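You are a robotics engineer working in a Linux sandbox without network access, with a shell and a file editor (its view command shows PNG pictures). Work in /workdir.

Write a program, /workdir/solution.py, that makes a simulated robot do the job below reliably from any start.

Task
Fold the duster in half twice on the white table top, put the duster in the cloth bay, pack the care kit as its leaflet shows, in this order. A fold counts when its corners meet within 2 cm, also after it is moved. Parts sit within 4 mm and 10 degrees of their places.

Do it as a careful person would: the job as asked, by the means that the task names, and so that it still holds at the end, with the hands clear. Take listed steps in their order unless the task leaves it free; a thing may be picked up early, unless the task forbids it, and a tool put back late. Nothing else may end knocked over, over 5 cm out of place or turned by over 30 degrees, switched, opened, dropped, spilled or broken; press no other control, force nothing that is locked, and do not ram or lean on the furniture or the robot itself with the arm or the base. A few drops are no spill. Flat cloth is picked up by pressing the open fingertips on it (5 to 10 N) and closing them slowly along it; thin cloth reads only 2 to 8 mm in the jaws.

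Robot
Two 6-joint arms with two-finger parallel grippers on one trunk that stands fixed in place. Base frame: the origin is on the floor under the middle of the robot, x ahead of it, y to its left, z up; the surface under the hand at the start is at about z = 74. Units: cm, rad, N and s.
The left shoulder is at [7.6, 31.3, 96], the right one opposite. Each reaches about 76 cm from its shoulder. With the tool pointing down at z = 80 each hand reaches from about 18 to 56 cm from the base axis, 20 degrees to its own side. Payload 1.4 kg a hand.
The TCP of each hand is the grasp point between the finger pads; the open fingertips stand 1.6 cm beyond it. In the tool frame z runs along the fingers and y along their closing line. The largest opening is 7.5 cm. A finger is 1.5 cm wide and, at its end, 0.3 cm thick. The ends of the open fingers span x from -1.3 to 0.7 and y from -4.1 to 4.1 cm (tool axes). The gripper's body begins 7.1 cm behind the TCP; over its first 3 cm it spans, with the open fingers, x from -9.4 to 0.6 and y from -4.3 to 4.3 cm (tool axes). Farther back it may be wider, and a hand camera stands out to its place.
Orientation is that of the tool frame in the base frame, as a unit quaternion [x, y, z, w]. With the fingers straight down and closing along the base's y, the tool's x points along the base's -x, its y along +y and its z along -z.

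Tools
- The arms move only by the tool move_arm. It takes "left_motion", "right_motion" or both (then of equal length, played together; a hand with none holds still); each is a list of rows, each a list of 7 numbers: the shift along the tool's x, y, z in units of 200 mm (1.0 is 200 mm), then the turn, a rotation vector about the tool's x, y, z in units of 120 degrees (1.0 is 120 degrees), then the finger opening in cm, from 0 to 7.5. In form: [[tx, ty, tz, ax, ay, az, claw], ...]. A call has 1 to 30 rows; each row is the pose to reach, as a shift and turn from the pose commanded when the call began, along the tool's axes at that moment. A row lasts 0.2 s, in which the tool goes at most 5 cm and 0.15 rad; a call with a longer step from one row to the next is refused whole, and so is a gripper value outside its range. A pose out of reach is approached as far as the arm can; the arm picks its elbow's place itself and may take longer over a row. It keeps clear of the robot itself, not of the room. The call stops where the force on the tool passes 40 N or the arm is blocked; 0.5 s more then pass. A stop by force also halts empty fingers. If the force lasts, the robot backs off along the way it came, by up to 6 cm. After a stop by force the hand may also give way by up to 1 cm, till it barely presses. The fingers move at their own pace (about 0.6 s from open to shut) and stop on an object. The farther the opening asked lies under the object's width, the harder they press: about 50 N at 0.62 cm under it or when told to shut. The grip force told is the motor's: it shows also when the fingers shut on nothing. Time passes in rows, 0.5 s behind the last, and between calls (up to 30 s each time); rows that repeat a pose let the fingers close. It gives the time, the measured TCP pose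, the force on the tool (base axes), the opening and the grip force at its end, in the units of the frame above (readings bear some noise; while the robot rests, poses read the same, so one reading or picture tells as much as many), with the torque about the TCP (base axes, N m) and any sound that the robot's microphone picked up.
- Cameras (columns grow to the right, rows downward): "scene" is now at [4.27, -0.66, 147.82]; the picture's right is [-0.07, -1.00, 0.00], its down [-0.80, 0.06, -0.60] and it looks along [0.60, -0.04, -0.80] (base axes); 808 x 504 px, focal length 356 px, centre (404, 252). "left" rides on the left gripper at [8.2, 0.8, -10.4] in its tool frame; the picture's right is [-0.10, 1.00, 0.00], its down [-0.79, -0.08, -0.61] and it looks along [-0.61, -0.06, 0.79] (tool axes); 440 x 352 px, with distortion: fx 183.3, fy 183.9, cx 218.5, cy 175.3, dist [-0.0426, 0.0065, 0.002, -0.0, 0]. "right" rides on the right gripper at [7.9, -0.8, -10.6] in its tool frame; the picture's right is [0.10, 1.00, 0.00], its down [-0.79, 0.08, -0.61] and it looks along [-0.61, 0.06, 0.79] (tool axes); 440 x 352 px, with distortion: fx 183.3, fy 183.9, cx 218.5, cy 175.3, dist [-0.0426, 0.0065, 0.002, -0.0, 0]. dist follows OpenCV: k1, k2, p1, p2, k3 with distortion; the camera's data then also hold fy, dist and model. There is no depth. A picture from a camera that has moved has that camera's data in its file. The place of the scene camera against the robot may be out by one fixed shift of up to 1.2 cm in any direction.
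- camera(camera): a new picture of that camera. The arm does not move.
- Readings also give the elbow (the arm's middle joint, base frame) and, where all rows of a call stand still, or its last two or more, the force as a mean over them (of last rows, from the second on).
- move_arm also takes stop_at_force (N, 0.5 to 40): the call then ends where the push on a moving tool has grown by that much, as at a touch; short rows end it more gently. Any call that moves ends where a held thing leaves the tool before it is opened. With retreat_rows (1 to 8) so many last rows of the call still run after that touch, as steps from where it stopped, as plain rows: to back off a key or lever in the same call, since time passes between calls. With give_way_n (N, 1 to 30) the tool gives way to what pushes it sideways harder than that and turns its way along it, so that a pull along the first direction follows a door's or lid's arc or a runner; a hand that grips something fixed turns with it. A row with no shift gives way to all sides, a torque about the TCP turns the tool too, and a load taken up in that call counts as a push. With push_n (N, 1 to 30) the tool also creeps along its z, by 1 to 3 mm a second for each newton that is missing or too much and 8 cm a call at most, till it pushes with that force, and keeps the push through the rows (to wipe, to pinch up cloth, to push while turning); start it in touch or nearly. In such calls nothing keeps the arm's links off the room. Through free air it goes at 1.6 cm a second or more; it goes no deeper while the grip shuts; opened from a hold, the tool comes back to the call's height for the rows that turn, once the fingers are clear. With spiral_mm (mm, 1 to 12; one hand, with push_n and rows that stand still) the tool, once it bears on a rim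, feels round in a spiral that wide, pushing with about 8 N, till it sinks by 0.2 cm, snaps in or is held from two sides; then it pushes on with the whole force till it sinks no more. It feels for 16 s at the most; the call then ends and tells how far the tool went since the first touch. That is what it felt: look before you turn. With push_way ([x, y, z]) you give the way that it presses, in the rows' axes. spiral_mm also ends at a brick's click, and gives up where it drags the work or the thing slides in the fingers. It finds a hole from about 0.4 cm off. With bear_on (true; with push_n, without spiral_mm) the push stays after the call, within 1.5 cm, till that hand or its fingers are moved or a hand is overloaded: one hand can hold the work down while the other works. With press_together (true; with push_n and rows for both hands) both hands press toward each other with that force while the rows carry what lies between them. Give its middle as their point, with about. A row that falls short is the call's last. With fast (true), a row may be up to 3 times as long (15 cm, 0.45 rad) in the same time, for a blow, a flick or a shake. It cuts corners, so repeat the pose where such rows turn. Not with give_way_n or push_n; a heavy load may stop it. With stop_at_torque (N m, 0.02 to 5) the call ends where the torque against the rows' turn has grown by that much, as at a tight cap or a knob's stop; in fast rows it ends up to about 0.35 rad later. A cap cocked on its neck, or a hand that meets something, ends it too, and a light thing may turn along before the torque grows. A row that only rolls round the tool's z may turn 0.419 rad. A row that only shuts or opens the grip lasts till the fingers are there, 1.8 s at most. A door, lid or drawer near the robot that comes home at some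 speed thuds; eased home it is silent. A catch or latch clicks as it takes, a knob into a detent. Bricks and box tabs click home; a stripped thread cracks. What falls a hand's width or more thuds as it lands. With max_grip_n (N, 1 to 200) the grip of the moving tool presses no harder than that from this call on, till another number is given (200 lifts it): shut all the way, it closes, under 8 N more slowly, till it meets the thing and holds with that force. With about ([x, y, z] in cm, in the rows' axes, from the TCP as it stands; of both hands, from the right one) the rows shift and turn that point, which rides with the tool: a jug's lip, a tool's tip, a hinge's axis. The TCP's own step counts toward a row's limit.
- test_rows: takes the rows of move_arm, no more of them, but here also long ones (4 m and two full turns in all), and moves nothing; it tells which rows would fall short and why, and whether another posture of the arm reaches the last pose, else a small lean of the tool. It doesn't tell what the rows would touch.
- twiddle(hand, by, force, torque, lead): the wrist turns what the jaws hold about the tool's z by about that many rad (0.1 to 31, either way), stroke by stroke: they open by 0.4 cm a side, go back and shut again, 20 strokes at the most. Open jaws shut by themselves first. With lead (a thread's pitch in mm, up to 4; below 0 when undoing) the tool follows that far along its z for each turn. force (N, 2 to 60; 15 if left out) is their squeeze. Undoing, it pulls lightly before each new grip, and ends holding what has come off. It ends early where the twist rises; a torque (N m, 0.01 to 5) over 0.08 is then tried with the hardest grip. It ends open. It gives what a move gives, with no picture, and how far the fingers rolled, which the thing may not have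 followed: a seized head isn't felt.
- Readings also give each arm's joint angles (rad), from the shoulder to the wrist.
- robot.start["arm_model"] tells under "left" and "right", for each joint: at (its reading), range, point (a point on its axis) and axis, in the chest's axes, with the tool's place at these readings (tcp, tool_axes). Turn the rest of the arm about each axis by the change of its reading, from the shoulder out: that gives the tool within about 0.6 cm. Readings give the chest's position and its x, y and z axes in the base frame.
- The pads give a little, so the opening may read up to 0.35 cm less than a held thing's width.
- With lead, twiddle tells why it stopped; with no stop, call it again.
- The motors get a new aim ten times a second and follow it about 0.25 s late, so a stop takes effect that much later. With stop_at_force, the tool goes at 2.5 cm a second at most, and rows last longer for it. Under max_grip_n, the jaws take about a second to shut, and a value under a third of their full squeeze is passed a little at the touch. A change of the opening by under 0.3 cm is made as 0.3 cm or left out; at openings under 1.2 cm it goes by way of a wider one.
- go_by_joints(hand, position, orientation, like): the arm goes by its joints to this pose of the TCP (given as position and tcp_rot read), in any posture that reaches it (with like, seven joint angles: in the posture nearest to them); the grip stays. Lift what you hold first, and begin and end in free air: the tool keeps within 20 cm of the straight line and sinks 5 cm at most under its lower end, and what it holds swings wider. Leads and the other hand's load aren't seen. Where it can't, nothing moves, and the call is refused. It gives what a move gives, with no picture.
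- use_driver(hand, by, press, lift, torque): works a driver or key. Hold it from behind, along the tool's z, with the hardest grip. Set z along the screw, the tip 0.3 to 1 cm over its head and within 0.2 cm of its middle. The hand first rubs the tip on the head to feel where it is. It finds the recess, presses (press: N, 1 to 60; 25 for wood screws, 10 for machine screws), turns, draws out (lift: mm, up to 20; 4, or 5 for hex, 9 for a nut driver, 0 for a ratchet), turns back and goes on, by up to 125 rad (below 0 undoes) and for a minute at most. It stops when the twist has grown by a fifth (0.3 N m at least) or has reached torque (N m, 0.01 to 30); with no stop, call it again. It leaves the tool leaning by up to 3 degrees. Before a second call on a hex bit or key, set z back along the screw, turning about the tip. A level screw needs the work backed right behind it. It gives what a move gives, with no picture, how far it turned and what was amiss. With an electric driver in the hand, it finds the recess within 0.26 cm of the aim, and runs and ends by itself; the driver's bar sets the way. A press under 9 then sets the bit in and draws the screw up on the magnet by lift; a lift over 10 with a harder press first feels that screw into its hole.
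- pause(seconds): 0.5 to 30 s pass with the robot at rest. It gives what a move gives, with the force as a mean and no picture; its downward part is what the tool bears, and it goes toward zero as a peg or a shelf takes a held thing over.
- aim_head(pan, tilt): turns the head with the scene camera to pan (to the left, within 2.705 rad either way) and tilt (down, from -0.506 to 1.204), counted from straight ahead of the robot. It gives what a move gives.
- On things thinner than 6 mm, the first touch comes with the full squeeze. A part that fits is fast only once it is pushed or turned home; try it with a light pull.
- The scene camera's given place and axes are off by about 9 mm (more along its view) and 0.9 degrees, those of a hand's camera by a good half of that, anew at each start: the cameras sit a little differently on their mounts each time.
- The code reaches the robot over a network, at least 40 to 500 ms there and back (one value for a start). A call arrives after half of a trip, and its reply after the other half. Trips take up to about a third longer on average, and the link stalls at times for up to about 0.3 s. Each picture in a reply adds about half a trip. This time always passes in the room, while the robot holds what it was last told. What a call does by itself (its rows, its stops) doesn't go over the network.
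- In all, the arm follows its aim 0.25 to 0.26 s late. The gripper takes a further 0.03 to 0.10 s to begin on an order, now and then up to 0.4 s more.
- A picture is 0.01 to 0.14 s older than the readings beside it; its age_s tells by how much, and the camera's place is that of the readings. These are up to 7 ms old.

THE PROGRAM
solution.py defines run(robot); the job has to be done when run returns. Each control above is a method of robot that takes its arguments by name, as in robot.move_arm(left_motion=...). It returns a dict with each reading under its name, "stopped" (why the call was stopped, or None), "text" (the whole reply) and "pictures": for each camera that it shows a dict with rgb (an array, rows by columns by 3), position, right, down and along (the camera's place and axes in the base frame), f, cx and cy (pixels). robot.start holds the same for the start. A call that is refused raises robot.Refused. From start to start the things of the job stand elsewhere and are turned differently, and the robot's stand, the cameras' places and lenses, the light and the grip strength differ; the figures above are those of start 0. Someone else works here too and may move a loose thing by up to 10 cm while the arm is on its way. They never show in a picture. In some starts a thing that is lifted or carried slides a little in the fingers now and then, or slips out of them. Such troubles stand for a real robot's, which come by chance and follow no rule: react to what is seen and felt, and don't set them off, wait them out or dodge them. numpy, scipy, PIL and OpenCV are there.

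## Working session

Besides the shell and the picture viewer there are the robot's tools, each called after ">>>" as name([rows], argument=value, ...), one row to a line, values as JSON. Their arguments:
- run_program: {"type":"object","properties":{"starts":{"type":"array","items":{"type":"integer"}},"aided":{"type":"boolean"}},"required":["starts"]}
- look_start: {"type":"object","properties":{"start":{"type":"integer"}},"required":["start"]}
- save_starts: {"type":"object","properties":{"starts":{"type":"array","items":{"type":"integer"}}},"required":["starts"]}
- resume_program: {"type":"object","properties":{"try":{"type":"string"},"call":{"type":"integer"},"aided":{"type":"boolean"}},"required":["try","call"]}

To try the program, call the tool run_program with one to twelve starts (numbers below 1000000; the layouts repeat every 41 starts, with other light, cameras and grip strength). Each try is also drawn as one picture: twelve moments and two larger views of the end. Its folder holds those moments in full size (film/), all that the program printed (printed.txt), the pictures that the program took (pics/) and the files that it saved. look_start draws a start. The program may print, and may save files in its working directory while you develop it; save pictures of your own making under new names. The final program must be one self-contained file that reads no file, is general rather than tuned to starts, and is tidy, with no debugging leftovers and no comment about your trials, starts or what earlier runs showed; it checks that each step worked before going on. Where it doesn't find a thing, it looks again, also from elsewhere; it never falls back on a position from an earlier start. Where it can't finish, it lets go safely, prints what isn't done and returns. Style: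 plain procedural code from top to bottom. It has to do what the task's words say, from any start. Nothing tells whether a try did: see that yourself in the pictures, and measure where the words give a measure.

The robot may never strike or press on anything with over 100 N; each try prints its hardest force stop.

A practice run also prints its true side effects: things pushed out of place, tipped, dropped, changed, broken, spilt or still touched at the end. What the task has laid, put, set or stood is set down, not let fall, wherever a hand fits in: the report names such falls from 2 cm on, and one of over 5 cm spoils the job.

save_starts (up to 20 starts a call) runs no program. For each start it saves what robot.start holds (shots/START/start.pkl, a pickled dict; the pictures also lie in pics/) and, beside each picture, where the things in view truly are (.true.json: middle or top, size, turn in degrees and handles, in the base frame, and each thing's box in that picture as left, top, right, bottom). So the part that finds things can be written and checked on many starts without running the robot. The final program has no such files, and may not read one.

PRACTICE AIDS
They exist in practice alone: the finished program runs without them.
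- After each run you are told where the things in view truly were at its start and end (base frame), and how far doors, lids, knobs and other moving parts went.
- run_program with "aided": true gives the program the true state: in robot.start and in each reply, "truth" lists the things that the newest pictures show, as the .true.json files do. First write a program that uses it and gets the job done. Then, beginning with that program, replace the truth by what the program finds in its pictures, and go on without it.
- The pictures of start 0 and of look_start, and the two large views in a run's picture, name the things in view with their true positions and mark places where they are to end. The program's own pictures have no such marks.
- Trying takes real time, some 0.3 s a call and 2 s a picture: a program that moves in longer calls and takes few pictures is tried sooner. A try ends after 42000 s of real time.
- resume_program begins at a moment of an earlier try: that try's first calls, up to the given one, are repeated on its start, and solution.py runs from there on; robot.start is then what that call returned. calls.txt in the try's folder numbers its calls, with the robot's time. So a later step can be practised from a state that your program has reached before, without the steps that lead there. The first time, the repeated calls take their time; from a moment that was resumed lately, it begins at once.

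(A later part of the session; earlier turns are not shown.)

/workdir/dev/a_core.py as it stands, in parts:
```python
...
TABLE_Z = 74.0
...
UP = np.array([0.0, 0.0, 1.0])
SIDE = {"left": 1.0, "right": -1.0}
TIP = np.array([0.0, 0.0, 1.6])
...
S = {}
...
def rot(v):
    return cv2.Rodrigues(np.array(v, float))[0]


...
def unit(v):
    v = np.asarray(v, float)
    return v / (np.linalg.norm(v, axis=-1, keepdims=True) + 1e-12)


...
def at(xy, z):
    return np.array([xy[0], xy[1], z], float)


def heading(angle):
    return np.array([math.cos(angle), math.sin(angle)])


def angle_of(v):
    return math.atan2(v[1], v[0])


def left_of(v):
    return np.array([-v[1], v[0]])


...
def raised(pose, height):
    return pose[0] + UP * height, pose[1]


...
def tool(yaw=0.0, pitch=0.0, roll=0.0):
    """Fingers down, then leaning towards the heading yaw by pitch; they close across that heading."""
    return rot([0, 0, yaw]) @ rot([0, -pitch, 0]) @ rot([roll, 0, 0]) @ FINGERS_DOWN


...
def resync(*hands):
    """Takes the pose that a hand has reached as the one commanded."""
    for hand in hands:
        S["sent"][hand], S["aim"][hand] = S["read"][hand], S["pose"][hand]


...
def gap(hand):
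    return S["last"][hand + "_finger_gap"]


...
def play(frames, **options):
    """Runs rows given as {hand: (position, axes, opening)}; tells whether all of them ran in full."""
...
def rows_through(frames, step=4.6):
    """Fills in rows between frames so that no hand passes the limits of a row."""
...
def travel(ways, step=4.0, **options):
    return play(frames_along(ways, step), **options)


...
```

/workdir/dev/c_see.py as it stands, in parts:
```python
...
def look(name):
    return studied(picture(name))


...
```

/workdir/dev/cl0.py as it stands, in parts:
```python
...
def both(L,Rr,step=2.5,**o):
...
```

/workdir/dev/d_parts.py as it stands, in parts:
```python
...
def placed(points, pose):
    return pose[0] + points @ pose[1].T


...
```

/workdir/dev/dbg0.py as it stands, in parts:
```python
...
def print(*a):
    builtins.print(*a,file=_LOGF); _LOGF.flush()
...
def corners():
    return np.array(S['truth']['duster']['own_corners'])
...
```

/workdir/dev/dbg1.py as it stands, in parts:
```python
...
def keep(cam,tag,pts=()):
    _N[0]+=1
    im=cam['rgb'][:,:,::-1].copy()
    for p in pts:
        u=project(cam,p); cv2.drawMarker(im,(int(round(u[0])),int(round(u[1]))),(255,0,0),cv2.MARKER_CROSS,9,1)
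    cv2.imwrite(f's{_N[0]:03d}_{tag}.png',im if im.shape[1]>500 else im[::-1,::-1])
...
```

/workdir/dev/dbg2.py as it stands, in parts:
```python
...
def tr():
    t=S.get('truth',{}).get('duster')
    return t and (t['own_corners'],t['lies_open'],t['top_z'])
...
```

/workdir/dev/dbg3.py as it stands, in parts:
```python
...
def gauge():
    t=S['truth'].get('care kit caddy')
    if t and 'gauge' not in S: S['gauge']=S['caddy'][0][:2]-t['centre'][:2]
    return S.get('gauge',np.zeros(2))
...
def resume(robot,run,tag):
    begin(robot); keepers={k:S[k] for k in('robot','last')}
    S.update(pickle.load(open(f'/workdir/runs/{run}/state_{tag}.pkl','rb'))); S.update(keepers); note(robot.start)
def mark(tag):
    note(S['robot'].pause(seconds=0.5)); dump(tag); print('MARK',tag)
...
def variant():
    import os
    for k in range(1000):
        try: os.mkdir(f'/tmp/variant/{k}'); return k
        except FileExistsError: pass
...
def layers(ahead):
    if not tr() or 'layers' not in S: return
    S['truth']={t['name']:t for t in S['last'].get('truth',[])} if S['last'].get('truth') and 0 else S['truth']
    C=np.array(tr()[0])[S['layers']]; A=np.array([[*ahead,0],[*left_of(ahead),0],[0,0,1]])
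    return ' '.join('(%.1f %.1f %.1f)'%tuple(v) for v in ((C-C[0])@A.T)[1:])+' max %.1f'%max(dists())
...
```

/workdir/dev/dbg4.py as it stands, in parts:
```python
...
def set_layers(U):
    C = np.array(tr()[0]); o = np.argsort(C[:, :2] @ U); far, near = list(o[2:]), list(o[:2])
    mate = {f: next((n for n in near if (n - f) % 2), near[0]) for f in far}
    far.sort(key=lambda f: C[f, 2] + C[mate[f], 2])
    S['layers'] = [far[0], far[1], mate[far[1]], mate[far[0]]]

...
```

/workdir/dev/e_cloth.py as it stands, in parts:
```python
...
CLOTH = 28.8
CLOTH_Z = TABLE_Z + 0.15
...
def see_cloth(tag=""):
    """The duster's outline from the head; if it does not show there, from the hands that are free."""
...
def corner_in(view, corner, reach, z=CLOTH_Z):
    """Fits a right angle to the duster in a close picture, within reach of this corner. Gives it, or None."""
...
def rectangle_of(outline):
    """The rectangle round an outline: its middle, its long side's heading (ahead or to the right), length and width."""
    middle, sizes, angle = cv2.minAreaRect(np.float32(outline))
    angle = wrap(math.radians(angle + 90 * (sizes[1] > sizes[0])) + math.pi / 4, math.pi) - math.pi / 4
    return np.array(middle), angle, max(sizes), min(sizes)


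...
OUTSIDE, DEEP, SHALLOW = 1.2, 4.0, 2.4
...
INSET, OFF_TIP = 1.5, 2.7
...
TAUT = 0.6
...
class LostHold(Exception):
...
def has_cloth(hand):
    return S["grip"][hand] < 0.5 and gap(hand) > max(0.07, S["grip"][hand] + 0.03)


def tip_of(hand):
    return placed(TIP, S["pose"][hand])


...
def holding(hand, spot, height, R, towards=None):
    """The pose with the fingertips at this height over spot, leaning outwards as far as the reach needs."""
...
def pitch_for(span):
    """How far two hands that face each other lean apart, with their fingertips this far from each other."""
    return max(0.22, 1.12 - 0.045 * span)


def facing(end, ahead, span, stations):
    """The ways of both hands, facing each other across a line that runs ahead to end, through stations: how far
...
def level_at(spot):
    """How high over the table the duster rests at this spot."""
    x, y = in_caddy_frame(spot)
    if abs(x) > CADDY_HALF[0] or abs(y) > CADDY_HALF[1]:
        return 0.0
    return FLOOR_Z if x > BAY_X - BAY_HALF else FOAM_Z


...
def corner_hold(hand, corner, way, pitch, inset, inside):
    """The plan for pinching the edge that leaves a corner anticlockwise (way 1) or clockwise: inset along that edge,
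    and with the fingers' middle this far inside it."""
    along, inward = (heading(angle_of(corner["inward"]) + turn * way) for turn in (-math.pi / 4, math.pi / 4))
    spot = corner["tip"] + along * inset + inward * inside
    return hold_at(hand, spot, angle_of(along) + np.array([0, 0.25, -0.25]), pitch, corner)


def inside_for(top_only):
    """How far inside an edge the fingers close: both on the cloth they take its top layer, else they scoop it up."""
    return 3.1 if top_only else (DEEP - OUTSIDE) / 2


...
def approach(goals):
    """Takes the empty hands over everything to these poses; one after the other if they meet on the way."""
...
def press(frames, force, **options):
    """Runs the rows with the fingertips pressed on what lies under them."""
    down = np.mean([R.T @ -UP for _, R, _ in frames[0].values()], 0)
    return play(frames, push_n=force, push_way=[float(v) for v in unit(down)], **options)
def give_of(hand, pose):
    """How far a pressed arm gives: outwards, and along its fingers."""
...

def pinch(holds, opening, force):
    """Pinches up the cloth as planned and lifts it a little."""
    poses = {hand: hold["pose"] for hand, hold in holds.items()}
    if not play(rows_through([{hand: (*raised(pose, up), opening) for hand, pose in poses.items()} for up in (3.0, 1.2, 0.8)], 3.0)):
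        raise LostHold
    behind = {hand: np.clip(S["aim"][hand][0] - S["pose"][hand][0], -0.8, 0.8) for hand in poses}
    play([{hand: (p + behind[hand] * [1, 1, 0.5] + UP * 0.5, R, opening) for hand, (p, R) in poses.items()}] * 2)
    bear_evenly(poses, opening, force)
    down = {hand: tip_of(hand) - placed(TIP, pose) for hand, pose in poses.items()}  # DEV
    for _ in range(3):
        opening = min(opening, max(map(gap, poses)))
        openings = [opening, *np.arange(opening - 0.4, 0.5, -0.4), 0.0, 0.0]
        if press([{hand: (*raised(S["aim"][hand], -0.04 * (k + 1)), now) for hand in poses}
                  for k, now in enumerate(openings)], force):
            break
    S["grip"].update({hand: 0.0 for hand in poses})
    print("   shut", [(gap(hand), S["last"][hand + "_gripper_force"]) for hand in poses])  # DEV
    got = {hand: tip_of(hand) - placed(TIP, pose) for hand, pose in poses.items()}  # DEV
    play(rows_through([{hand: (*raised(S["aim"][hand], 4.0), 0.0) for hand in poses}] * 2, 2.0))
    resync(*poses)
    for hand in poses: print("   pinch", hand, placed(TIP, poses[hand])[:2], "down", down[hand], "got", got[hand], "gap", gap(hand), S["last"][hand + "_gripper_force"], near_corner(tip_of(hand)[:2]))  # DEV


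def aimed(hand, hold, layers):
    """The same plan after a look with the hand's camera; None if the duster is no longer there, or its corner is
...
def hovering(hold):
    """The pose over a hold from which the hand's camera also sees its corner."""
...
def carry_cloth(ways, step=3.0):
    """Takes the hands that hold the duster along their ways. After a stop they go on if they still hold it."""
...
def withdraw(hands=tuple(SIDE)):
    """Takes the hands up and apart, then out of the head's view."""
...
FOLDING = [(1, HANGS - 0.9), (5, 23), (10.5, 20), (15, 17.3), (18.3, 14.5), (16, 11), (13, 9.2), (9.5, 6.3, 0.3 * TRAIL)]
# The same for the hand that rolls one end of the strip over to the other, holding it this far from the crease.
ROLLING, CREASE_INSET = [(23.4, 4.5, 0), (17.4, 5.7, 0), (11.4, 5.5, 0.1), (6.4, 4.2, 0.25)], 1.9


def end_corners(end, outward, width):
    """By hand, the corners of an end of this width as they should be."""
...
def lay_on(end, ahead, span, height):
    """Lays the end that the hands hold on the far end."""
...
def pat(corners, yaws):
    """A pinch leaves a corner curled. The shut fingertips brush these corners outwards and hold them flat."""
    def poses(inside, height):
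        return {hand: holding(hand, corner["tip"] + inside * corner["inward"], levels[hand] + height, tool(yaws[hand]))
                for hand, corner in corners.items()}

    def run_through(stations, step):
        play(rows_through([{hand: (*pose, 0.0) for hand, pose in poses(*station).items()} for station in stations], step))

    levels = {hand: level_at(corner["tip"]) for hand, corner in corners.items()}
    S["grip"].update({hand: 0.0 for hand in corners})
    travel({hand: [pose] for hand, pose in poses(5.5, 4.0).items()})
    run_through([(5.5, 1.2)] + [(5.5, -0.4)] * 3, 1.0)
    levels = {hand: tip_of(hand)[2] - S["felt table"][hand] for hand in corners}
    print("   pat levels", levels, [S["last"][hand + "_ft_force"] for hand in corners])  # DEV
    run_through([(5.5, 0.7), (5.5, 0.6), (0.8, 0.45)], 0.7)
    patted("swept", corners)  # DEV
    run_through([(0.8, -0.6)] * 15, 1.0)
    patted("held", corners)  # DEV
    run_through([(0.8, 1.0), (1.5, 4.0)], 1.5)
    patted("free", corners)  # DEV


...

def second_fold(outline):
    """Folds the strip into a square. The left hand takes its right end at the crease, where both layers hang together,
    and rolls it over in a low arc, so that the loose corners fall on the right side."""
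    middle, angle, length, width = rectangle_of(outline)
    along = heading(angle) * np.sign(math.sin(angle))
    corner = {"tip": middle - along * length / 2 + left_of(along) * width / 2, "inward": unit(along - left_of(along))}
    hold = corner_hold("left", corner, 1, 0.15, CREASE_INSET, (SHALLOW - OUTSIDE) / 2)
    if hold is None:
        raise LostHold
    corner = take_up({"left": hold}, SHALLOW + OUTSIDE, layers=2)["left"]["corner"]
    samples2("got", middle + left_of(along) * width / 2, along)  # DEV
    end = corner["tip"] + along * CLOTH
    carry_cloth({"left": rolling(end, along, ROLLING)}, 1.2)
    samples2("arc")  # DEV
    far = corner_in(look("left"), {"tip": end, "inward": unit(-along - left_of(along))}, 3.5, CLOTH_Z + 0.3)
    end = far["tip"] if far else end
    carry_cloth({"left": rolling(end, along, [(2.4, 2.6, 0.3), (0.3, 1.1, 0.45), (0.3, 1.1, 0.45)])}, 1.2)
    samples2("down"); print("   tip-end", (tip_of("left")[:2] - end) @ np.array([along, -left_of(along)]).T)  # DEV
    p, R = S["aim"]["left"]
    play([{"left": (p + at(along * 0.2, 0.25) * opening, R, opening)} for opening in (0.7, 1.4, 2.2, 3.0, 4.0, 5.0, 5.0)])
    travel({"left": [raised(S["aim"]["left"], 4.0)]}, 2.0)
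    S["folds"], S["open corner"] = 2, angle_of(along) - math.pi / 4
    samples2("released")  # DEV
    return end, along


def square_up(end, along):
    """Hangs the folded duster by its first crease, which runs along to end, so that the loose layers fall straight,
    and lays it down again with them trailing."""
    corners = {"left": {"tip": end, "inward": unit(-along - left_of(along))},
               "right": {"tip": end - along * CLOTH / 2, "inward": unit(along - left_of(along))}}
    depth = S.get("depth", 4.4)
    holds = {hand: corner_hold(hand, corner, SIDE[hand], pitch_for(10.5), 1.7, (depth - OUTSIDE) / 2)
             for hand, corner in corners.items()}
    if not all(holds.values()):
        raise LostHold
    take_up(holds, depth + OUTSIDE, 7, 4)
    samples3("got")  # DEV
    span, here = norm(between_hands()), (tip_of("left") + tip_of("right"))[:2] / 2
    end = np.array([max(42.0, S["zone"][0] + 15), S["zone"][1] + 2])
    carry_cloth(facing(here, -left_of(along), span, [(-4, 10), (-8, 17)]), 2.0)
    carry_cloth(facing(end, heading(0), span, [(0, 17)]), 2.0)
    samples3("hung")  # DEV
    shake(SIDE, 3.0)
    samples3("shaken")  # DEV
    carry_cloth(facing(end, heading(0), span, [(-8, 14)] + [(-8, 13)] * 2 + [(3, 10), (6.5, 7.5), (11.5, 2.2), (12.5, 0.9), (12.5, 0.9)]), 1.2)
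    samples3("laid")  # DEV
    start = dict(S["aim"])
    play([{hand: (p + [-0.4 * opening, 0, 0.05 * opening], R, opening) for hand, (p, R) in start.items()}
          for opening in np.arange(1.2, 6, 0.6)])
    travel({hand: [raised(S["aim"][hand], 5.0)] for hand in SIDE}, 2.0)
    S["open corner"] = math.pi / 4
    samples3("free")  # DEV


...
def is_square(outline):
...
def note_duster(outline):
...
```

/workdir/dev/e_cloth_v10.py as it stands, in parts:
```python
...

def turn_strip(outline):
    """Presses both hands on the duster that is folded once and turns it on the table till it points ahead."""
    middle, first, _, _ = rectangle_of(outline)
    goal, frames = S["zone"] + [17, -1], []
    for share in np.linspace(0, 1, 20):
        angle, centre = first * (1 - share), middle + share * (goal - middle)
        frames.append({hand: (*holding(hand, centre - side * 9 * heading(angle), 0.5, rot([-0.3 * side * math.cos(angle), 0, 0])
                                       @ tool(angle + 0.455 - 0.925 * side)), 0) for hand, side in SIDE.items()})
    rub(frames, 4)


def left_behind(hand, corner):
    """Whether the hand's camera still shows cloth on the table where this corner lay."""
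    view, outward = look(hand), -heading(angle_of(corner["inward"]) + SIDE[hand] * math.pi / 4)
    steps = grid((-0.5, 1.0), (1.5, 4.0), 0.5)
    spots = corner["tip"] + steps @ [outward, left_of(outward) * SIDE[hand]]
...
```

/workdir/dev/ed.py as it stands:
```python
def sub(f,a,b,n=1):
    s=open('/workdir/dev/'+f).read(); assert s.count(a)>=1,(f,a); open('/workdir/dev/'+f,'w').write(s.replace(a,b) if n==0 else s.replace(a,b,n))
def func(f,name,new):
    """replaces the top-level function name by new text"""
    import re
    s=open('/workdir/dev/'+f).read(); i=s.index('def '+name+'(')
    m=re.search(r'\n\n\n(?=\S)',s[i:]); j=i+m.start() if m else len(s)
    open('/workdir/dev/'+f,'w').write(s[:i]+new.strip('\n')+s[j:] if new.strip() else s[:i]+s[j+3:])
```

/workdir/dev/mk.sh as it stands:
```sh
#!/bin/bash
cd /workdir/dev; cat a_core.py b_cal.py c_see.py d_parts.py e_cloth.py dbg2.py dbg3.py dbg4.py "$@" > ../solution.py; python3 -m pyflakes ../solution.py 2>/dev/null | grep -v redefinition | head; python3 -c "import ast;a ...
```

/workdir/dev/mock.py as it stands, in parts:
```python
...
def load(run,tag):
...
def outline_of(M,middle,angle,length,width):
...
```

```bash
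cd /workdir/dev; cp e_cloth.py e_cloth_v13.py
cat > /tmp/e.py <<'E'
from ed import *
f='e_cloth.py'
func(f,'rolling','''def turn_strip(outline):
    """Presses both hands on the duster that is folded once and turns it on the table till it points ahead."""
    middle, first, _, _ = rectangle_of(outline)
    goal, frames = S["zone"] + [17, -1], []
    for share in [0] * 5 + list(np.linspace(0, 1, 20)) + [1] * 2:
        angle, centre = first * (1 - share), middle + share * (goal - middle)
        frames.append({hand: holding(hand, centre - side * 9 * heading(angle), 0.5, rot([-0.3 * side * math.cos(angle), 0, 0])
                                     @ tool(angle + 0.455 - 0.925 * side)) for hand, side in SIDE.items()})
    S["grip"].update({hand: 0.0 for hand in SIDE})
    approach({hand: raised(pose, 4.0) for hand, pose in frames[0].items()})
    if play(rows_through([{hand: (*raised(pose, up), 0.0) for hand, pose in frames[0].items()} for up in (1.5, 0.3, 0.3)], 2.0)):
        press([{hand: (p - at(give_of(hand, (p, R)), 0) * min(k / 4, 1), R, 0.0) for hand, (p, R) in frame.items()}
               for k, frame in enumerate(frames)], 4)
    travel({hand: [raised(S["aim"][hand], 3.0)] for hand in SIDE}, 2.0)
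''')
func(f,'second_fold','''def take_both_layers(corners):
    """Takes the near end of the strip. A scoop would leave the lower of the two loose corners lying. So the left hand's
    inner finger holds them down, the right hand stands the end up against it by the crease, and then the outer finger
    closes on both."""
    P = S["P"]
    opening, pitch = P["depth"] + 1.6, pitch_for(CLOTH / 2 - INSET - P["inset"])
    holds = {"left": corner_hold("left", corners["left"], 1, pitch, P["inset"], P["depth"] - opening / 2),
             "right": corner_hold("right", corners["right"], -1, pitch, INSET, inside_for(False))}
    if not all(holds.values()):
        raise LostHold
    S["grip"].update(left=opening, right=DEEP + OUTSIDE)
    approach({hand: hovering(hold) for hand, hold in holds.items()})
    holds = {hand: aimed(hand, hold, 2) for hand, hold in holds.items()}
    if not all(holds.values()):
        raise LostHold
    ahead = heading(angle_of(holds["left"]["corner"]["inward"]) + math.pi / 4)
    R = rot(at(-0.05 * left_of(ahead), 0)) @ holds["left"]["pose"][1]
    p, inner = placed(TIP, holds["left"]["pose"]) - R @ TIP, R[:, 1] * np.sign(R[:2, 1] @ ahead) / 2
    p[2] += S["felt table"]["left"] - TABLE_Z
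    play(rows_through([{"left": (p + UP * up, R, opening)} for up in (3.0, 1.2, 1.0)], 3.0))
    p = p + np.clip(S["aim"]["left"][0] - S["pose"]["left"][0], -0.8, 0.8) * [1, 1, 0] - UP * P["down"]
    play([{"left": (p, R, opening)}] * 3)
    tent("pinned", ahead)  # DEV
    for _ in range(3):
        pinch({"right": holds["right"]}, DEEP + OUTSIDE, 6, ahead)
        if has_cloth("right"):
            break
    tent("crease", ahead)  # DEV
    pin = (tip_of("left") + inner * opening)[:2]
    carry_cloth({"right": [holding("right", pin + P["K"][0] * ahead - P["K"][1] * left_of(ahead), P["K"][2],
                                   rot(at(0.4 * left_of(ahead), 0)) @ tool(angle_of(left_of(ahead)), 0.9), ahead)]}, 1.0)
    tent("raised", ahead)  # DEV
    play([{"left": (p + inner * (opening - now), R, float(now))} for now in [*np.arange(opening, 0.5, -0.35), 0, 0, 0]])
    tent("shut", ahead)  # DEV
    return pin, ahead


def second_fold(outline):
    """Folds the strip into a square: takes its near end, draws the strip into reach, and lays that end on the far one."""
    middle, angle, length, width = rectangle_of(outline)
    set_layers(heading(angle))  # DEV
    pin, ahead = take_both_layers(end_corners(middle - heading(angle) * length / 2, -heading(angle), width))
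    span = width - INSET - S["P"]["inset"] + TAUT / 2
    here, end = pin - left_of(ahead) * span / 2, np.array([max(43.0, S["zone"][0] + 14.5), S["zone"][1]])
    carry_cloth(facing(here, ahead, span, [(-2, 7)]), 1.5)
    tent("up", ahead)  # DEV
    carry_cloth(facing(here, ahead, span, [(-3, 13)]), 2.0)
    carry_cloth(facing(end, heading(0), span, [(7, 21)] + FOLDING), 1.5)
    far = {hand: corner_in(look(hand), corner, 4.5, CLOTH_Z + 0.2) for hand, corner in end_corners(end, heading(0), width).items()}
    print("far", layers(heading(0)))  # DEV
    if not all(far.values()):
        raise LostHold
    ahead = -left_of(unit(far["left"]["tip"] - far["right"]["tip"]))
    lay_on(far["left"]["tip"] - left_of(ahead) * (span / 2 + S["P"]["inset"]) + 0.4 * ahead, ahead, span, 1.3)
    S["folds"], S["open corner"] = 2, angle_of(ahead) + math.pi / 4
    keep(look("left"), "released"); print("RELEASED", layers(ahead))  # DEV
    withdraw(["right"])
    pat({"left": far["left"]}, {"left": -0.5})
    print("PATTED", layers(ahead))  # DEV
''')
func(f,'square_up','')
sub(f,'''def pinch(holds, opening, force):
    """Pinches up the cloth as planned and lifts it a little."""''','''def pinch(holds, opening, force, still=(0, 0)):
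    """Pinches up the cloth as planned and lifts it a little. The finger on the side that still points to keeps its place."""''')
sub(f,'''        if press([{hand: (*raised(S["aim"][hand], -0.04 * (k + 1)), now) for hand in poses}
                  for k, now in enumerate(openings)], force):''','''        if press([{hand: (S["aim"][hand][0] + at(np.multiply(still, 0.35 * (opening - now)), -0.04 * (k + 1)), S["aim"][hand][1], now)
                   for hand in poses} for k, now in enumerate(openings)], force):''')
sub(f,'''# The same for the hand that rolls one end of the strip over to the other, holding it this far from the crease.
ROLLING, CREASE_INSET = [(23.4, 4.5, 0), (17.4, 5.7, 0), (11.4, 5.5, 0.1), (6.4, 4.2, 0.25)], 1.9
''','')
E
PYTHONPATH=. python3 /tmp/e.py; grep -n "def rectangle_of" -A5 e_cloth_v10.py
cat >> dbg4.py <<'E'

def tent(tag, ahead):
    keep(look('left'), 'tent' + tag)
    if tag in ('raised', 'up'): keep(look('right'), 'tentR' + tag)
    if tr():
        A = np.array([[*ahead, 0], [*-left_of(ahead), 0], [0, 0, 1]]); O = at(tip_of('left')[:2], 74)
        C = np.array(tr()[0])[S['layers']] + at(gauge(), 0)
        print('TENT', tag, 'top/bottom', ((C[2:] - O) @ A.T).round(1).tolist(), 'tipz %.2f' % (tip_of('left')[2] - 74), 'K', ((tip_of('right') - O) @ A.T).round(1), 'F', S['last']['left_ft_force'][2], gap('left'), gap('right'), 'far', C[0].round(1))
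E
cat > w2.py <<'E'

VARIANTS = [dict(depth=3.0, inset=2.2, down=0.3, K=(2.6, 6.0, 7.6)), dict(depth=2.2, inset=2.2, down=0.3, K=(3.6, 5.6, 7.4)),
            dict(depth=2.2, inset=3.0, down=0.3, K=(3.3, 5.2, 7.0)), dict(depth=3.0, inset=2.2, down=-0.2, K=(3.6, 5.6, 7.4))]
def run(robot):
    resume(robot, '128_start14', 'half'); resync('left', 'right')
    turn_strip(see_cloth('loop')); withdraw()
    outline = see_cloth('loop'); note_duster(outline); mark('turned')
    S['P'] = VARIANTS[0]
    second_fold(outline); withdraw(); outline = see_cloth('loop'); is_square(outline); mark('square')
E
./mk.sh w2.py
cat > t13.py <<'E'
from mock import *
M=load('128_start14','half'); S=M.S; M.print=lambda *a:None
S['P']=M.VARIANTS[0]
M.turn_strip(outline_of(M,np.array([36,0.5]),1.57,29,14.5)); M.withdraw()
M.second_fold(outline_of(M,S['zone']+[17,-1],0,29,14.5)); print(S['robot'].t)
print(M.rectangle_of(outline_of(M,np.array([36,0.5]),1.57,29,14.5)))
E
python3 t13.py
```

```text
117:def rectangle_of(outline):
118-    """The rectangle round an outline: its middle, its long side's heading (ahead or to the right), length and width."""
119-    middle, sizes, angle = cv2.minAreaRect(np.float32(outline))
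120-    angle = wrap(math.radians(angle + 90 * (sizes[1] > sizes[0])) + math.pi / 4, math.pi) - math.pi / 4
121-    return np.array(middle), angle, max(sizes), min(sizes)
122-
91.2
(array([36. ,  0.5]), -1.5715926119608303, 29.0, 14.50000286102295)
```

```bash
cd /workdir/dev; sed -i 's/R = rot(at(-0.05 \* left_of(ahead), 0))/R = rot(at(0.05 * left_of(ahead), 0))/' e_cloth.py; ./mk.sh w2.py
```

```text
(no output)
```

>>> resume_program(try="128_start14", call=274, aided=true)

```text
start 14: the program ran to its end; ended at 512 s after 62 calls; force stops 0; side effects: none; picture: runs/129_start14/film.png
truly, at the start (base frame, cm): duster middle [35.6, 2.2, 76.0], its own corners [[30.9, 1.5, 74.1], [37.1, -7.0, 74.1], [29.6, -0.6, 76.0], [33.2, 14.6, 74.1]], 22% lying open; white table top top [51.0, -2.0, 74.0], turned -90.0 degrees; cloth bay top [44.5, -34.5, 74.4], turned -90.0 degrees; worktop oil bottle middle [31.4, 37.7, 79.6], turned 133.0 degrees; green beeswax tin middle [48.7, 27.4, 76.3], turned -168.0 degrees; touch up pot middle [45.0, 39.6, 76.9], turned 2.0 degrees; cork block middle [34.3, 27.7, 77.7], turned 118.0 degrees; brown filler stick middle [22.6, 14.2, 77.0], turned 57.0 degrees; white filler stick middle [23.5, 41.7, 77.0], turned 75.0 degrees; black filler stick middle [34.0, 18.7, 77.0], turned 141.0 degrees; yellow filler stick middle [56.1, 31.6, 77.0], turned -2.0 degrees; care kit caddy middle [38.1, -34.5, 75.7], turned -90.0 degrees
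truly, at the end (base frame, cm): duster middle [39.0, 1.2, 74.8], its own corners [[44.6, 8.3, 74.2], [44.9, 8.3, 74.1], [44.9, 7.2, 75.2], [46.3, 7.2, 74.1]], 25% lying open; white table top top [51.0, -2.0, 74.0], turned -90.0 degrees; cloth bay top [44.5, -34.5, 74.4], turned -90.0 degrees; worktop oil bottle middle [31.4, 37.7, 79.6], turned 133.0 degrees; green beeswax tin middle [53.8, 44.8, 76.3], turned -147.0 degrees; touch up pot middle [45.0, 39.6, 76.9], turned 2.0 degrees; cork block middle [42.3, 49.0, 77.7], turned 118.0 degrees; brown filler stick middle [32.4, 47.2, 77.0], turned 122.0 degrees; white filler stick middle [23.5, 41.7, 77.0], turned 75.0 degrees; black filler stick middle [38.5, 30.8, 77.0], turned -178.0 degrees; yellow filler stick middle [56.1, 31.6, 77.0], turned -2.0 degrees; care kit caddy middle [38.1, -34.5, 75.7], turned -90.0 degrees; folded shorts middle [36.0, 78.8, 76.4], turned -89.0 degrees; folded shorts middle [35.4, 77.9, 74.8], turned -91.0 degrees
```

```bash
cd /workdir/dev; grep -v "bear " ../runs/129_start14/log.txt | cut -c1-260;  W=1800 python3 sel.py 's0' 240 129_start14; grep pause ../runs/129_start14/calls.txt | tail -3
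```

```text
 409.2 top 1 loop ([[42.9, -12.9, 74.4], [43.2, -13.3, 74.3], [43.3, 15.8, 74.3], [43.3, 14.6, 74.4]], 0.52, 75.4) area 417 [0.5, 29.1, 1.2, 27.5, 28.7, 27.9]
 433.0 top 2 loop ([[56.2, 2.5, 74.4], [56.6, 2.6, 74.3], [28.6, 8.6, 74.5], [29.6, 8.3, 74.6]], 0.51, 75.5) area 413 [0.4, 28.6, 1.0, 27.2, 28.3, 27.6]
 434.4 MARK turned
 446.6 corner left 0.71 [28.64  9.17] [-0.2 -0.5] 0.05 (2, array([0.2, 0.4])) 
 446.6 corner right 0.76 [25.69 -5.22] [-0.1 -0.2] -0.03 (3, array([ 4.1, 14.2])) 
 449.6 TENT pinned top/bottom [[-0.1, -2.7, 1.0], [-0.6, -3.0, 0.3]] tipz 0.43 K [-1.3 10.6  4.1] F 6.5 4.59 5.18 far [56.7  3.1 74.3]
 457.8    shut [(0.22, 56.2)]
 459.0    pinch right [27.3  -4.28] down [ 0.4   0.14 -0.33] got [ 2.16  0.3  -0.3 ] gap 0.22 56.3 (3, array([ 0.7, 13.1]))
 459.0 TENT crease top/bottom [[-0.8, -1.4, 0.8], [-0.5, -1.9, 0.1]] tipz 0.46 K [ 1.1 10.1  2.6] F 3.6 4.59 0.22 far [56.3  2.5 74.3]
 461.3 TENT raised top/bottom [[-0.1, -1.3, 1.8], [-0.6, -1.5, 0.6]] tipz 0.50 K [4.2 6.9 6.2] F 4.9 4.62 0.22 far [56.3  2.5 74.3]
 465.2 TENT shut top/bottom [[0.1, -1.5, 2.0], [0.1, -2.4, 0.3]] tipz 0.40 K [2.4 6.6 6.2] F 7.0 0.18 0.22 far [56.4  2.4 74.3]
 467.2 TENT up top/bottom [[0.0, -1.4, 7.6], [-0.0, -2.4, 6.0]] tipz 6.10 K [ 0.2 10.1  6.8] F -2.2 0.18 0.22 far [56.   2.8 74.3]
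 477.3 corner left 0.77 [43.    7.66] [-0.7 -0.8] 0.00 (1, array([-0. , -0.5])) 
 477.3 corner right 0.71 [43.   -7.03] [ 0.9 -0.7] 0.16 (1, array([-1.6, 14.1])) BLUNT
 477.3 far (-0.4 0.0 0.2) (-8.4 0.0 7.0) (-8.8 1.0 5.4) max 10.9
 481.1 down ([[42.2, 6.0, 74.2], [42.5, 6.1, 74.1], [39.9, 5.3, 74.9], [41.0, 4.3, 76.1]], 0.23, 78.4) [0.3, 2.8, 1.9, 2.8, 2.5, 3.1] 0.22 tip [40.2   3.46 74.84]
 481.1 [-0.43 -0.64 -0.64] tip-end [-2.85  4.7 ] 5.643394279479981
 481.1 down ([[42.2, 6.0, 74.2], [42.5, 6.1, 74.1], [39.9, 5.3, 74.9], [41.0, 4.3, 76.1]], 0.23, 78.4) [0.3, 2.8, 1.9, 2.8, 2.5, 3.1] 0.22 tip [41.18 -6.75 75.  ]
 481.1 [-0.45  0.53 -0.71] tip-end [-3.   -5.56] 5.643394279479981
 484.7 RELEASED (-0.3 0.0 0.2) (0.8 -1.3 0.3) (-1.0 -1.2 1.4) max 2.1
 496.9    pat levels {'left': np.float64(0.22531518154265484)} [[-0.9, 0.3, 6.1]]
 499.5    pat swept left [-0.73 -0.98  0.12] [-0.3, -1.5, -0.4] [[2.4, 1.9, 0.2], [2.7, 1.9, 0.1], [2.7, 0.9, 1.2], [4.2, 0.8, 0.1]]
 503.5    pat held left [-0.75 -1.02 -0.  ] [-2.3, 0.3, 4.6] [[2.4, 1.9, 0.2], [2.7, 1.9, 0.1], [2.7, 1.0, 1.0], [4.2, 0.9, 0.1]]
 505.2    pat free left [-1.29 -0.98  3.01] [-0.2, -0.1, 0.2] [[2.4, 1.9, 0.2], [2.7, 1.9, 0.1], [2.7, 0.8, 1.2], [4.1, 0.8, 0.1]]
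 505.2 PATTED (-0.3 0.0 0.1) (1.3 -1.2 0.0) (-0.1 -1.1 1.1) max 2.0
 510.8 top 20 loop ([[44.6, 8.3, 74.2], [44.9, 8.3, 74.1], [44.9, 7.2, 75.2], [46.3, 7.2, 74.1]], 0.25, 78.1) area 194 [0.3, 1.6, 1.8, 2.0, 1.5, 1.8]
 510.8 is_square 14.5 15.092950820922852 0.8867476340363927
 512.1 MARK square
274 409.2 s pause
285 434.4 s pause
336 512.1 s pause
```

View /tmp/m.png

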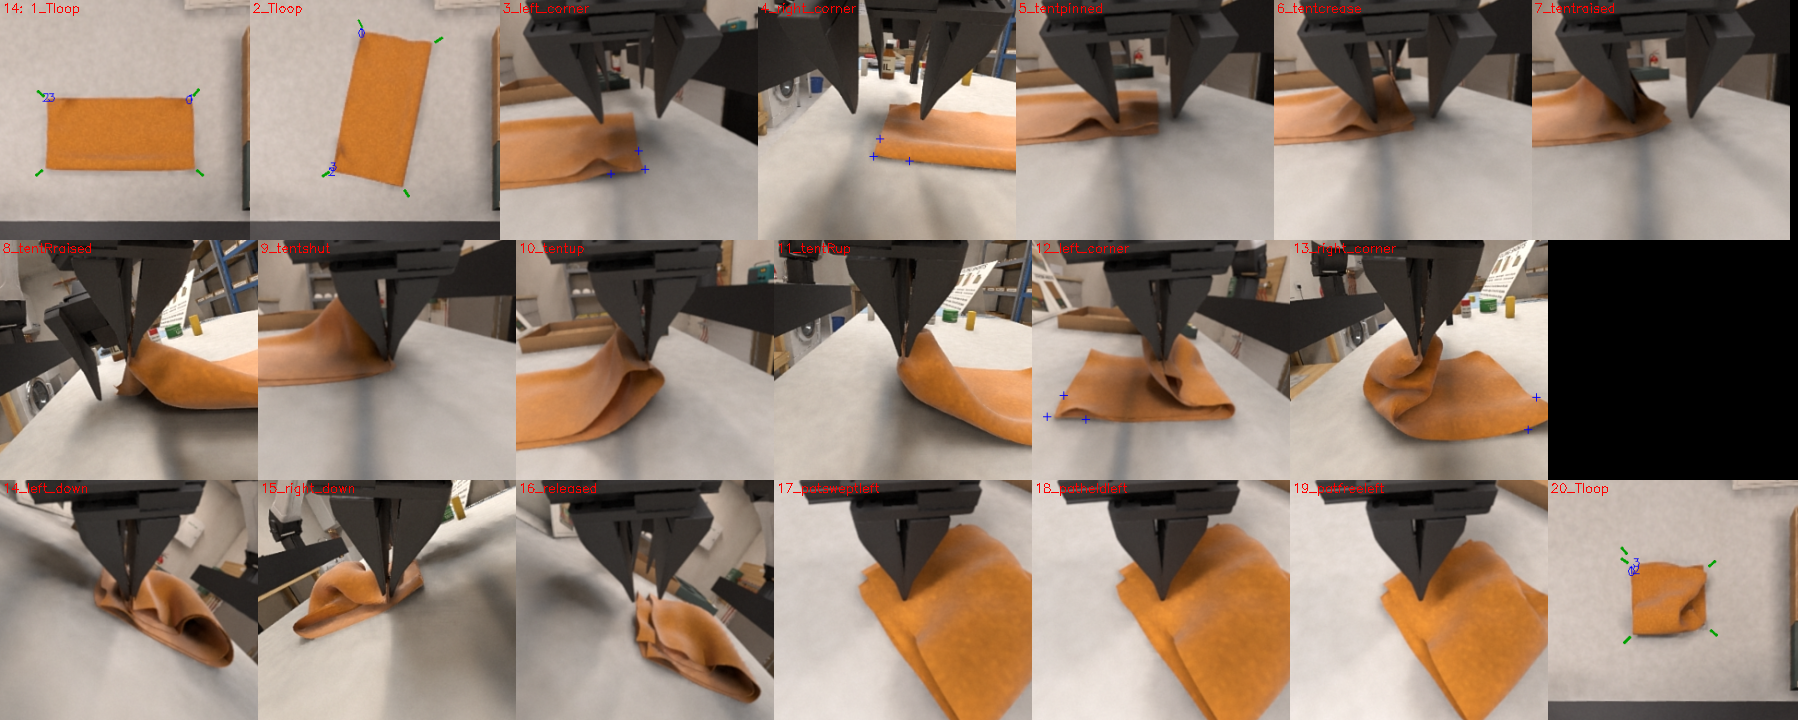

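```bash
cd /workdir/dev; cat > /tmp/e.py <<'E'
from ed import *
f='e_cloth.py'
sub(f,'''    run_through([(0.8, -0.6)] * 15, 1.0)
''','''    run_through([(0.8, 1.5), (2.5, 4.0)], 1.5)
    corners = {hand: corner_in(look(hand), corner, 3.0, CLOTH_Z + level_at(corner["tip"])) or corner for hand, corner in corners.items()}
    run_through([(1.3, 2.5)] + [(0.8, -0.6)] * 15, 1.0)
''')
sub(f,'''    run_through([(5.5, 0.7), (5.5, 0.6), (0.8, 0.45)], 0.7)''','''    run_through([(5.5, 0.9), (5.5, 0.7), (0.8, 0.6)], 0.7)''')
sub(f,'''    carry_cloth(facing(end, heading(0), span, [(7, 21)] + FOLDING), 1.5)
''','''    carry_cloth(facing(end, heading(0), span, [(7, 21)] + FOLDING[:1]), 1.5)
    keep(look("right"), "hang")  # DEV
    carry_cloth(facing(end, heading(0), span, FOLDING[1:5]), 1.5)
    keep(look("right"), "hang")  # DEV
    carry_cloth(facing(end, heading(0), span, FOLDING[5:]), 1.5)
''')
sub(f,'''    lay_on(far["left"]["tip"] - left_of(ahead) * (span / 2 + S["P"]["inset"]) + 0.4 * ahead, ahead, span, 1.3)''',
'''    drawn_in = (S["aim"]["left"][0] - S["pose"]["left"][0])[1]
    lay_on(far["left"]["tip"] - left_of(ahead) * (span / 2 + S["P"]["inset"] - 0.3 - drawn_in) + 0.4 * ahead, ahead, span, 1.3)''')
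E
PYTHONPATH=. python3 /tmp/e.py
cat > w2.py <<'E'

VARIANTS = [dict(depth=2.2, inset=3.2, down=0.3, K=(3.3, 5.2, 7.2)), dict(depth=3.0, inset=2.4, down=-0.3, K=(3.6, 5.6, 7.8)),
            dict(depth=3.0, inset=3.6, down=0.0, K=(1.0, 6.6, 6.4))]
def run(robot):
    resume(robot, '129_start14', 'turned'); resync('left', 'right')
    outline = see_cloth('loop')
    S['P'] = VARIANTS[variant() % len(VARIANTS)]; print(S['P'])
    second_fold(outline); withdraw(); outline = see_cloth('loop'); is_square(outline); mark('square')
E
./mk.sh w2.py; rm -rf /tmp/variant; mkdir -p /tmp/variant
cat > b.sh <<'E'
#!/bin/bash
# b.sh regex_for_log regex_for_pics height runs...
cd /workdir/dev; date; L=$1; P=$2; H=$3; shift 3
for r in "$@"; do for d in ../runs/$r*; do echo == $d; grep -E "$L" $d/log.txt | cut -c1-230; grep -A12 Traceback $d/printed.txt | tail -4; done; done
W=1900 python3 sel.py "$P" $H $(for r in "$@"; do echo "$r*"; done)
E
chmod +x b.sh
```

```text
(no output)
```

>>> resume_program(try="129_start14", call=285, aided=true)

```text
start 14: the program crashed; ended at 475 s after 37 calls; force stops 0; side effects: ck cloth is still touched; picture: runs/130_start14/film.png
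truly, at the start (base frame, cm): duster middle [35.6, 2.2, 76.0], its own corners [[30.9, 1.5, 74.1], [37.1, -7.0, 74.1], [29.6, -0.6, 76.0], [33.2, 14.6, 74.1]], 22% lying open; white table top top [51.0, -2.0, 74.0], turned -90.0 degrees; cloth bay top [44.5, -34.5, 74.4], turned -90.0 degrees; worktop oil bottle middle [31.4, 37.7, 79.6], turned 133.0 degrees; green beeswax tin middle [48.7, 27.4, 76.3], turned -168.0 degrees; touch up pot middle [45.0, 39.6, 76.9], turned 2.0 degrees; cork block middle [34.3, 27.7, 77.7], turned 118.0 degrees; brown filler stick middle [22.6, 14.2, 77.0], turned 57.0 degrees; white filler stick middle [23.5, 41.7, 77.0], turned 75.0 degrees; black filler stick middle [34.0, 18.7, 77.0], turned 141.0 degrees; yellow filler stick middle [56.1, 31.6, 77.0], turned -2.0 degrees; care kit caddy middle [38.1, -34.5, 75.7], turned -90.0 degrees
truly, at the end (base frame, cm): duster middle [34.5, -2.1, 75.8], its own corners [[43.2, 6.1, 74.1], [40.8, 2.9, 74.1], [24.3, -0.1, 74.8], [33.9, 4.8, 81.7]], 31% lying open; white table top top [51.0, -2.0, 74.0], turned -90.0 degrees; cloth bay top [44.5, -34.5, 74.4], turned -90.0 degrees; worktop oil bottle middle [31.4, 37.7, 79.6], turned 133.0 degrees; green beeswax tin middle [53.8, 44.8, 76.3], turned -147.0 degrees; touch up pot middle [45.0, 39.6, 76.9], turned 2.0 degrees; cork block middle [42.3, 49.0, 77.7], turned 118.0 degrees; white filler stick middle [23.5, 41.7, 77.0], turned 75.0 degrees; black filler stick middle [38.5, 30.8, 77.0], turned -178.0 degrees; yellow filler stick middle [56.1, 31.6, 77.0], turned -2.0 degrees; care kit caddy middle [38.1, -34.5, 75.7], turned -90.0 degrees
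Traceback (most recent call last):
  File "solution.py", line 2582, in run
    second_fold(outline); withdraw(); outline = see_cloth('loop'); is_square(outline); mark('square')
    ~~~~~~~~~~~^^^^^^^^^
  File "solution.py", line 2277, in second_fold
    raise LostHold
<run_path>.LostHold
```

>>> resume_program(try="129_start14", call=285, aided=true)

```text
start 14: the program ran to its end; ended at 515 s after 60 calls; force stops 0; side effects: none; picture: runs/131_start14/film.png
truly, at the start (base frame, cm): duster middle [35.6, 2.2, 76.0], its own corners [[30.9, 1.5, 74.1], [37.1, -7.0, 74.1], [29.6, -0.6, 76.0], [33.2, 14.6, 74.1]], 22% lying open; white table top top [51.0, -2.0, 74.0], turned -90.0 degrees; cloth bay top [44.5, -34.5, 74.4], turned -90.0 degrees; worktop oil bottle middle [31.4, 37.7, 79.6], turned 133.0 degrees; green beeswax tin middle [48.7, 27.4, 76.3], turned -168.0 degrees; touch up pot middle [45.0, 39.6, 76.9], turned 2.0 degrees; cork block middle [34.3, 27.7, 77.7], turned 118.0 degrees; brown filler stick middle [22.6, 14.2, 77.0], turned 57.0 degrees; white filler stick middle [23.5, 41.7, 77.0], turned 75.0 degrees; black filler stick middle [34.0, 18.7, 77.0], turned 141.0 degrees; yellow filler stick middle [56.1, 31.6, 77.0], turned -2.0 degrees; care kit caddy middle [38.1, -34.5, 75.7], turned -90.0 degrees
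truly, at the end (base frame, cm): duster middle [37.2, -1.2, 74.3], its own corners [[42.2, 6.9, 74.1], [42.4, 6.8, 74.1], [42.0, 6.2, 74.6], [43.3, 6.3, 74.1]], 27% lying open; white table top top [51.0, -2.0, 74.0], turned -90.0 degrees; cloth bay top [44.5, -34.5, 74.4], turned -90.0 degrees; worktop oil bottle middle [31.4, 37.7, 79.6], turned 133.0 degrees; green beeswax tin middle [53.8, 44.8, 76.3], turned -147.0 degrees; touch up pot middle [45.0, 39.6, 76.9], turned 2.0 degrees; cork block middle [42.3, 49.0, 77.7], turned 118.0 degrees; brown filler stick middle [32.4, 47.2, 77.0], turned 122.0 degrees; white filler stick middle [23.5, 41.7, 77.0], turned 75.0 degrees; black filler stick middle [38.5, 30.8, 77.0], turned -178.0 degrees; yellow filler stick middle [56.1, 31.6, 77.0], turned -2.0 degrees; care kit caddy middle [38.1, -34.5, 75.7], turned -90.0 degrees; folded shorts middle [36.0, 78.8, 76.4], turned -89.0 degrees; folded shorts middle [35.4, 77.9, 74.8], turned -91.0 degrees
```

>>> resume_program(try="129_start14", call=285, aided=true)

```text
start 14: the program crashed; ended at 475 s after 37 calls; force stops 0; side effects: ck cloth is still touched; picture: runs/132_start14/film.png
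truly, at the start (base frame, cm): duster middle [35.6, 2.2, 76.0], its own corners [[30.9, 1.5, 74.1], [37.1, -7.0, 74.1], [29.6, -0.6, 76.0], [33.2, 14.6, 74.1]], 22% lying open; white table top top [51.0, -2.0, 74.0], turned -90.0 degrees; cloth bay top [44.5, -34.5, 74.4], turned -90.0 degrees; worktop oil bottle middle [31.4, 37.7, 79.6], turned 133.0 degrees; green beeswax tin middle [48.7, 27.4, 76.3], turned -168.0 degrees; touch up pot middle [45.0, 39.6, 76.9], turned 2.0 degrees; cork block middle [34.3, 27.7, 77.7], turned 118.0 degrees; brown filler stick middle [22.6, 14.2, 77.0], turned 57.0 degrees; white filler stick middle [23.5, 41.7, 77.0], turned 75.0 degrees; black filler stick middle [34.0, 18.7, 77.0], turned 141.0 degrees; yellow filler stick middle [56.1, 31.6, 77.0], turned -2.0 degrees; care kit caddy middle [38.1, -34.5, 75.7], turned -90.0 degrees
truly, at the end (base frame, cm): duster middle [34.3, -1.4, 75.8], its own corners [[38.1, 12.4, 74.2], [40.4, 3.2, 74.1], [24.5, 0.3, 74.1], [33.8, 5.8, 81.4]], 39% lying open; white table top top [51.0, -2.0, 74.0], turned -90.0 degrees; cloth bay top [44.5, -34.5, 74.4], turned -90.0 degrees; worktop oil bottle middle [31.4, 37.7, 79.6], turned 133.0 degrees; green beeswax tin middle [53.8, 44.8, 76.3], turned -147.0 degrees; touch up pot middle [45.0, 39.6, 76.9], turned 2.0 degrees; cork block middle [42.3, 49.0, 77.7], turned 118.0 degrees; white filler stick middle [23.5, 41.7, 77.0], turned 75.0 degrees; black filler stick middle [38.5, 30.8, 77.0], turned -178.0 degrees; yellow filler stick middle [56.1, 31.6, 77.0], turned -2.0 degrees; care kit caddy middle [38.1, -34.5, 75.7], turned -90.0 degrees
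Traceback (most recent call last):
  File "solution.py", line 2582, in run
    second_fold(outline); withdraw(); outline = see_cloth('loop'); is_square(outline); mark('square')
    ~~~~~~~~~~~^^^^^^^^^
  File "solution.py", line 2277, in second_fold
    raise LostHold
<run_path>.LostHold
```

```bash
cd /workdir/dev; ./b.sh 'depth|TENT|far \(|tip-end|RELEASED|PATTED|pat (swept|held)|PLAY' 'tent(raised|shut|up|Rup)|hang|right_corner|released|patfree|Tloop' 190 130 131 132
```

```text
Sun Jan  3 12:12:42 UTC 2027
== ../runs/130_start14
 434.4 {'depth': 2.2, 'inset': 3.2, 'down': 0.3, 'K': (3.3, 5.2, 7.2)}
 445.5 TENT pinned top/bottom [[0.7, -3.4, 0.6], [-0.1, -3.7, 0.2]] tipz 0.53 K [0.4 9.9 5.9] F 3.5 3.77 5.18 far [56.7  3.1 74.3]
 455.6 TENT crease top/bottom [[-0.5, -1.5, 0.5], [-0.4, -1.6, 0.1]] tipz 0.55 K [1.4 9.9 2.4] F 1.9 3.81 0.18 far [55.9  2.6 74.3]
 458.0 TENT raised top/bottom [[-0.1, -1.5, 1.3], [-0.4, -1.6, 0.4]] tipz 0.54 K [5.2 5.8 6.3] F 2.4 3.81 0.18 far [55.9  2.6 74.3]
 461.5 TENT shut top/bottom [[0.1, -0.4, 1.9], [-2.3, -1.1, 0.6]] tipz 0.48 K [3.8 5.4 6.3] F 2.2 0.18 0.18 far [55.4  3.  74.2]
 463.4 TENT up top/bottom [[-0.1, -0.4, 8.1], [-6.0, 1.4, 0.1]] tipz 6.72 K [0.2 9.5 6.9] F -0.6 0.18 0.18 far [54.9  3.5 74.1]
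 474.6 far (2.4 3.2 0.0) (-6.9 1.9 7.6) (-16.5 -3.0 0.7) max 19.9
    ~~~~~~~~~~~^^^^^^^^^
  File "solution.py", line 2277, in second_fold
    raise LostHold
<run_path>.LostHold
== ../runs/131_start14
 434.4 {'depth': 3.0, 'inset': 2.4, 'down': -0.3, 'K': (3.6, 5.6, 7.8)}
 445.5 TENT pinned top/bottom [[-0.2, -2.6, 0.6], [-0.6, -2.8, 0.1]] tipz 0.73 K [ 0.2 11.   5.8] F 0.0 4.62 5.18 far [56.7  3.1 74.3]
 458.0 TENT crease top/bottom [[-1.9, -0.8, 0.3], [-2.3, -0.8, 0.1]] tipz 0.70 K [ 1.  11.7  2.1] F 0.4 4.62 0.26 far [55.4  2.7 74.3]
 460.7 TENT raised top/bottom [[-1.2, -0.7, 2.2], [-1.5, -0.5, 2.1]] tipz 0.72 K [6.  5.6 7.5] F 1.3 4.62 0.22 far [55.5  2.7 74.3]
 464.6 TENT shut top/bottom [[0.2, -0.7, 3.4], [0.1, -0.4, 2.0]] tipz 0.54 K [3.9 5.3 7.5] F 1.9 0.18 0.22 far [55.3  2.9 74.3]
 466.4 TENT up top/bottom [[-0.0, -0.7, 9.1], [-0.1, -0.4, 7.7]] tipz 6.32 K [ 0.5 11.2  6.7] F -1.1 0.18 0.22 far [55.3  2.9 74.3]
 477.4 far (-0.2 0.1 0.1) (-8.2 0.1 8.7) (-8.5 -0.2 7.4) max 12.0
 481.2 [-0.43 -0.62 -0.65] tip-end [-2.45  5.63] 5.538671684265137
 481.2 [-0.45  0.55 -0.7 ] tip-end [-2.37 -5.39] 5.538671684265137
 484.7 RELEASED (-0.1 0.0 0.1) (0.9 -0.6 0.4) (-0.6 -0.7 0.9) max 1.5
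 499.7    pat swept left [-0.6  -0.55  0.74] [0.6, -0.1, -0.2] [[-0.2, 0.6, 0.1], [0.1, 0.5, 0.1], [-0.4, -0.2, 0.9], [0.9, 0.0, 0.2]]
 506.1    pat held left [-0.4  -0.68  0.07] [-1.0, 0.1, 1.7] [[-0.1, 0.5, 0.1], [0.1, 0.5, 0.0], [-0.3, -0.1, 0.2], [1.1, 0.0, 0.1]]
 507.9 PATTED (-0.2 0.1 0.0) (0.9 -0.6 0.0) (-0.5 -0.6 0.5) max 1.4
== ../runs/132_start14
 434.4 {'depth': 3.0, 'inset': 3.6, 'down': 0.0, 'K': (1.0, 6.6, 6.4)}
 445.6 TENT pinned top/bottom [[0.4, -3.9, 0.4], [-0.7, -4.0, 0.3]] tipz 0.58 K [-0.1  9.6  5.9] F 1.4 4.62 5.18 far [56.7  3.1 74.3]
 455.8 TENT crease top/bottom [[-0.4, -2.1, 0.4], [-0.9, -2.4, 0.1]] tipz 0.64 K [1.2 9.8 2.4] F 2.7 4.62 0.22 far [56.1  2.4 74.3]
 457.9 TENT raised top/bottom [[-0.8, -2.0, 0.9], [-1.0, -2.5, 0.1]] tipz 0.63 K [3.4 7.  5.8] F 1.6 4.62 0.22 far [56.1  2.4 74.3]
 461.8 TENT shut top/bottom [[0.1, -1.2, 1.7], [-3.5, -1.9, 0.1]] tipz 0.47 K [1.5 6.7 5.7] F 2.3 0.18 0.22 far [55.   3.1 74.5]
 463.5 TENT up top/bottom [[-0.2, -1.2, 7.5], [-6.1, 2.3, 1.1]] tipz 6.36 K [ 0.2 10.2  6.4] F -0.6 0.18 0.22 far [54.9  3.3 74.3]
 474.6 far (-2.3 9.2 0.1) (-6.6 2.6 7.3) (-15.9 -2.9 0.0) max 18.2
    ~~~~~~~~~~~^^^^^^^^^
  File "solution.py", line 2277, in second_fold
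    raise LostHold
<run_path>.LostHold
```

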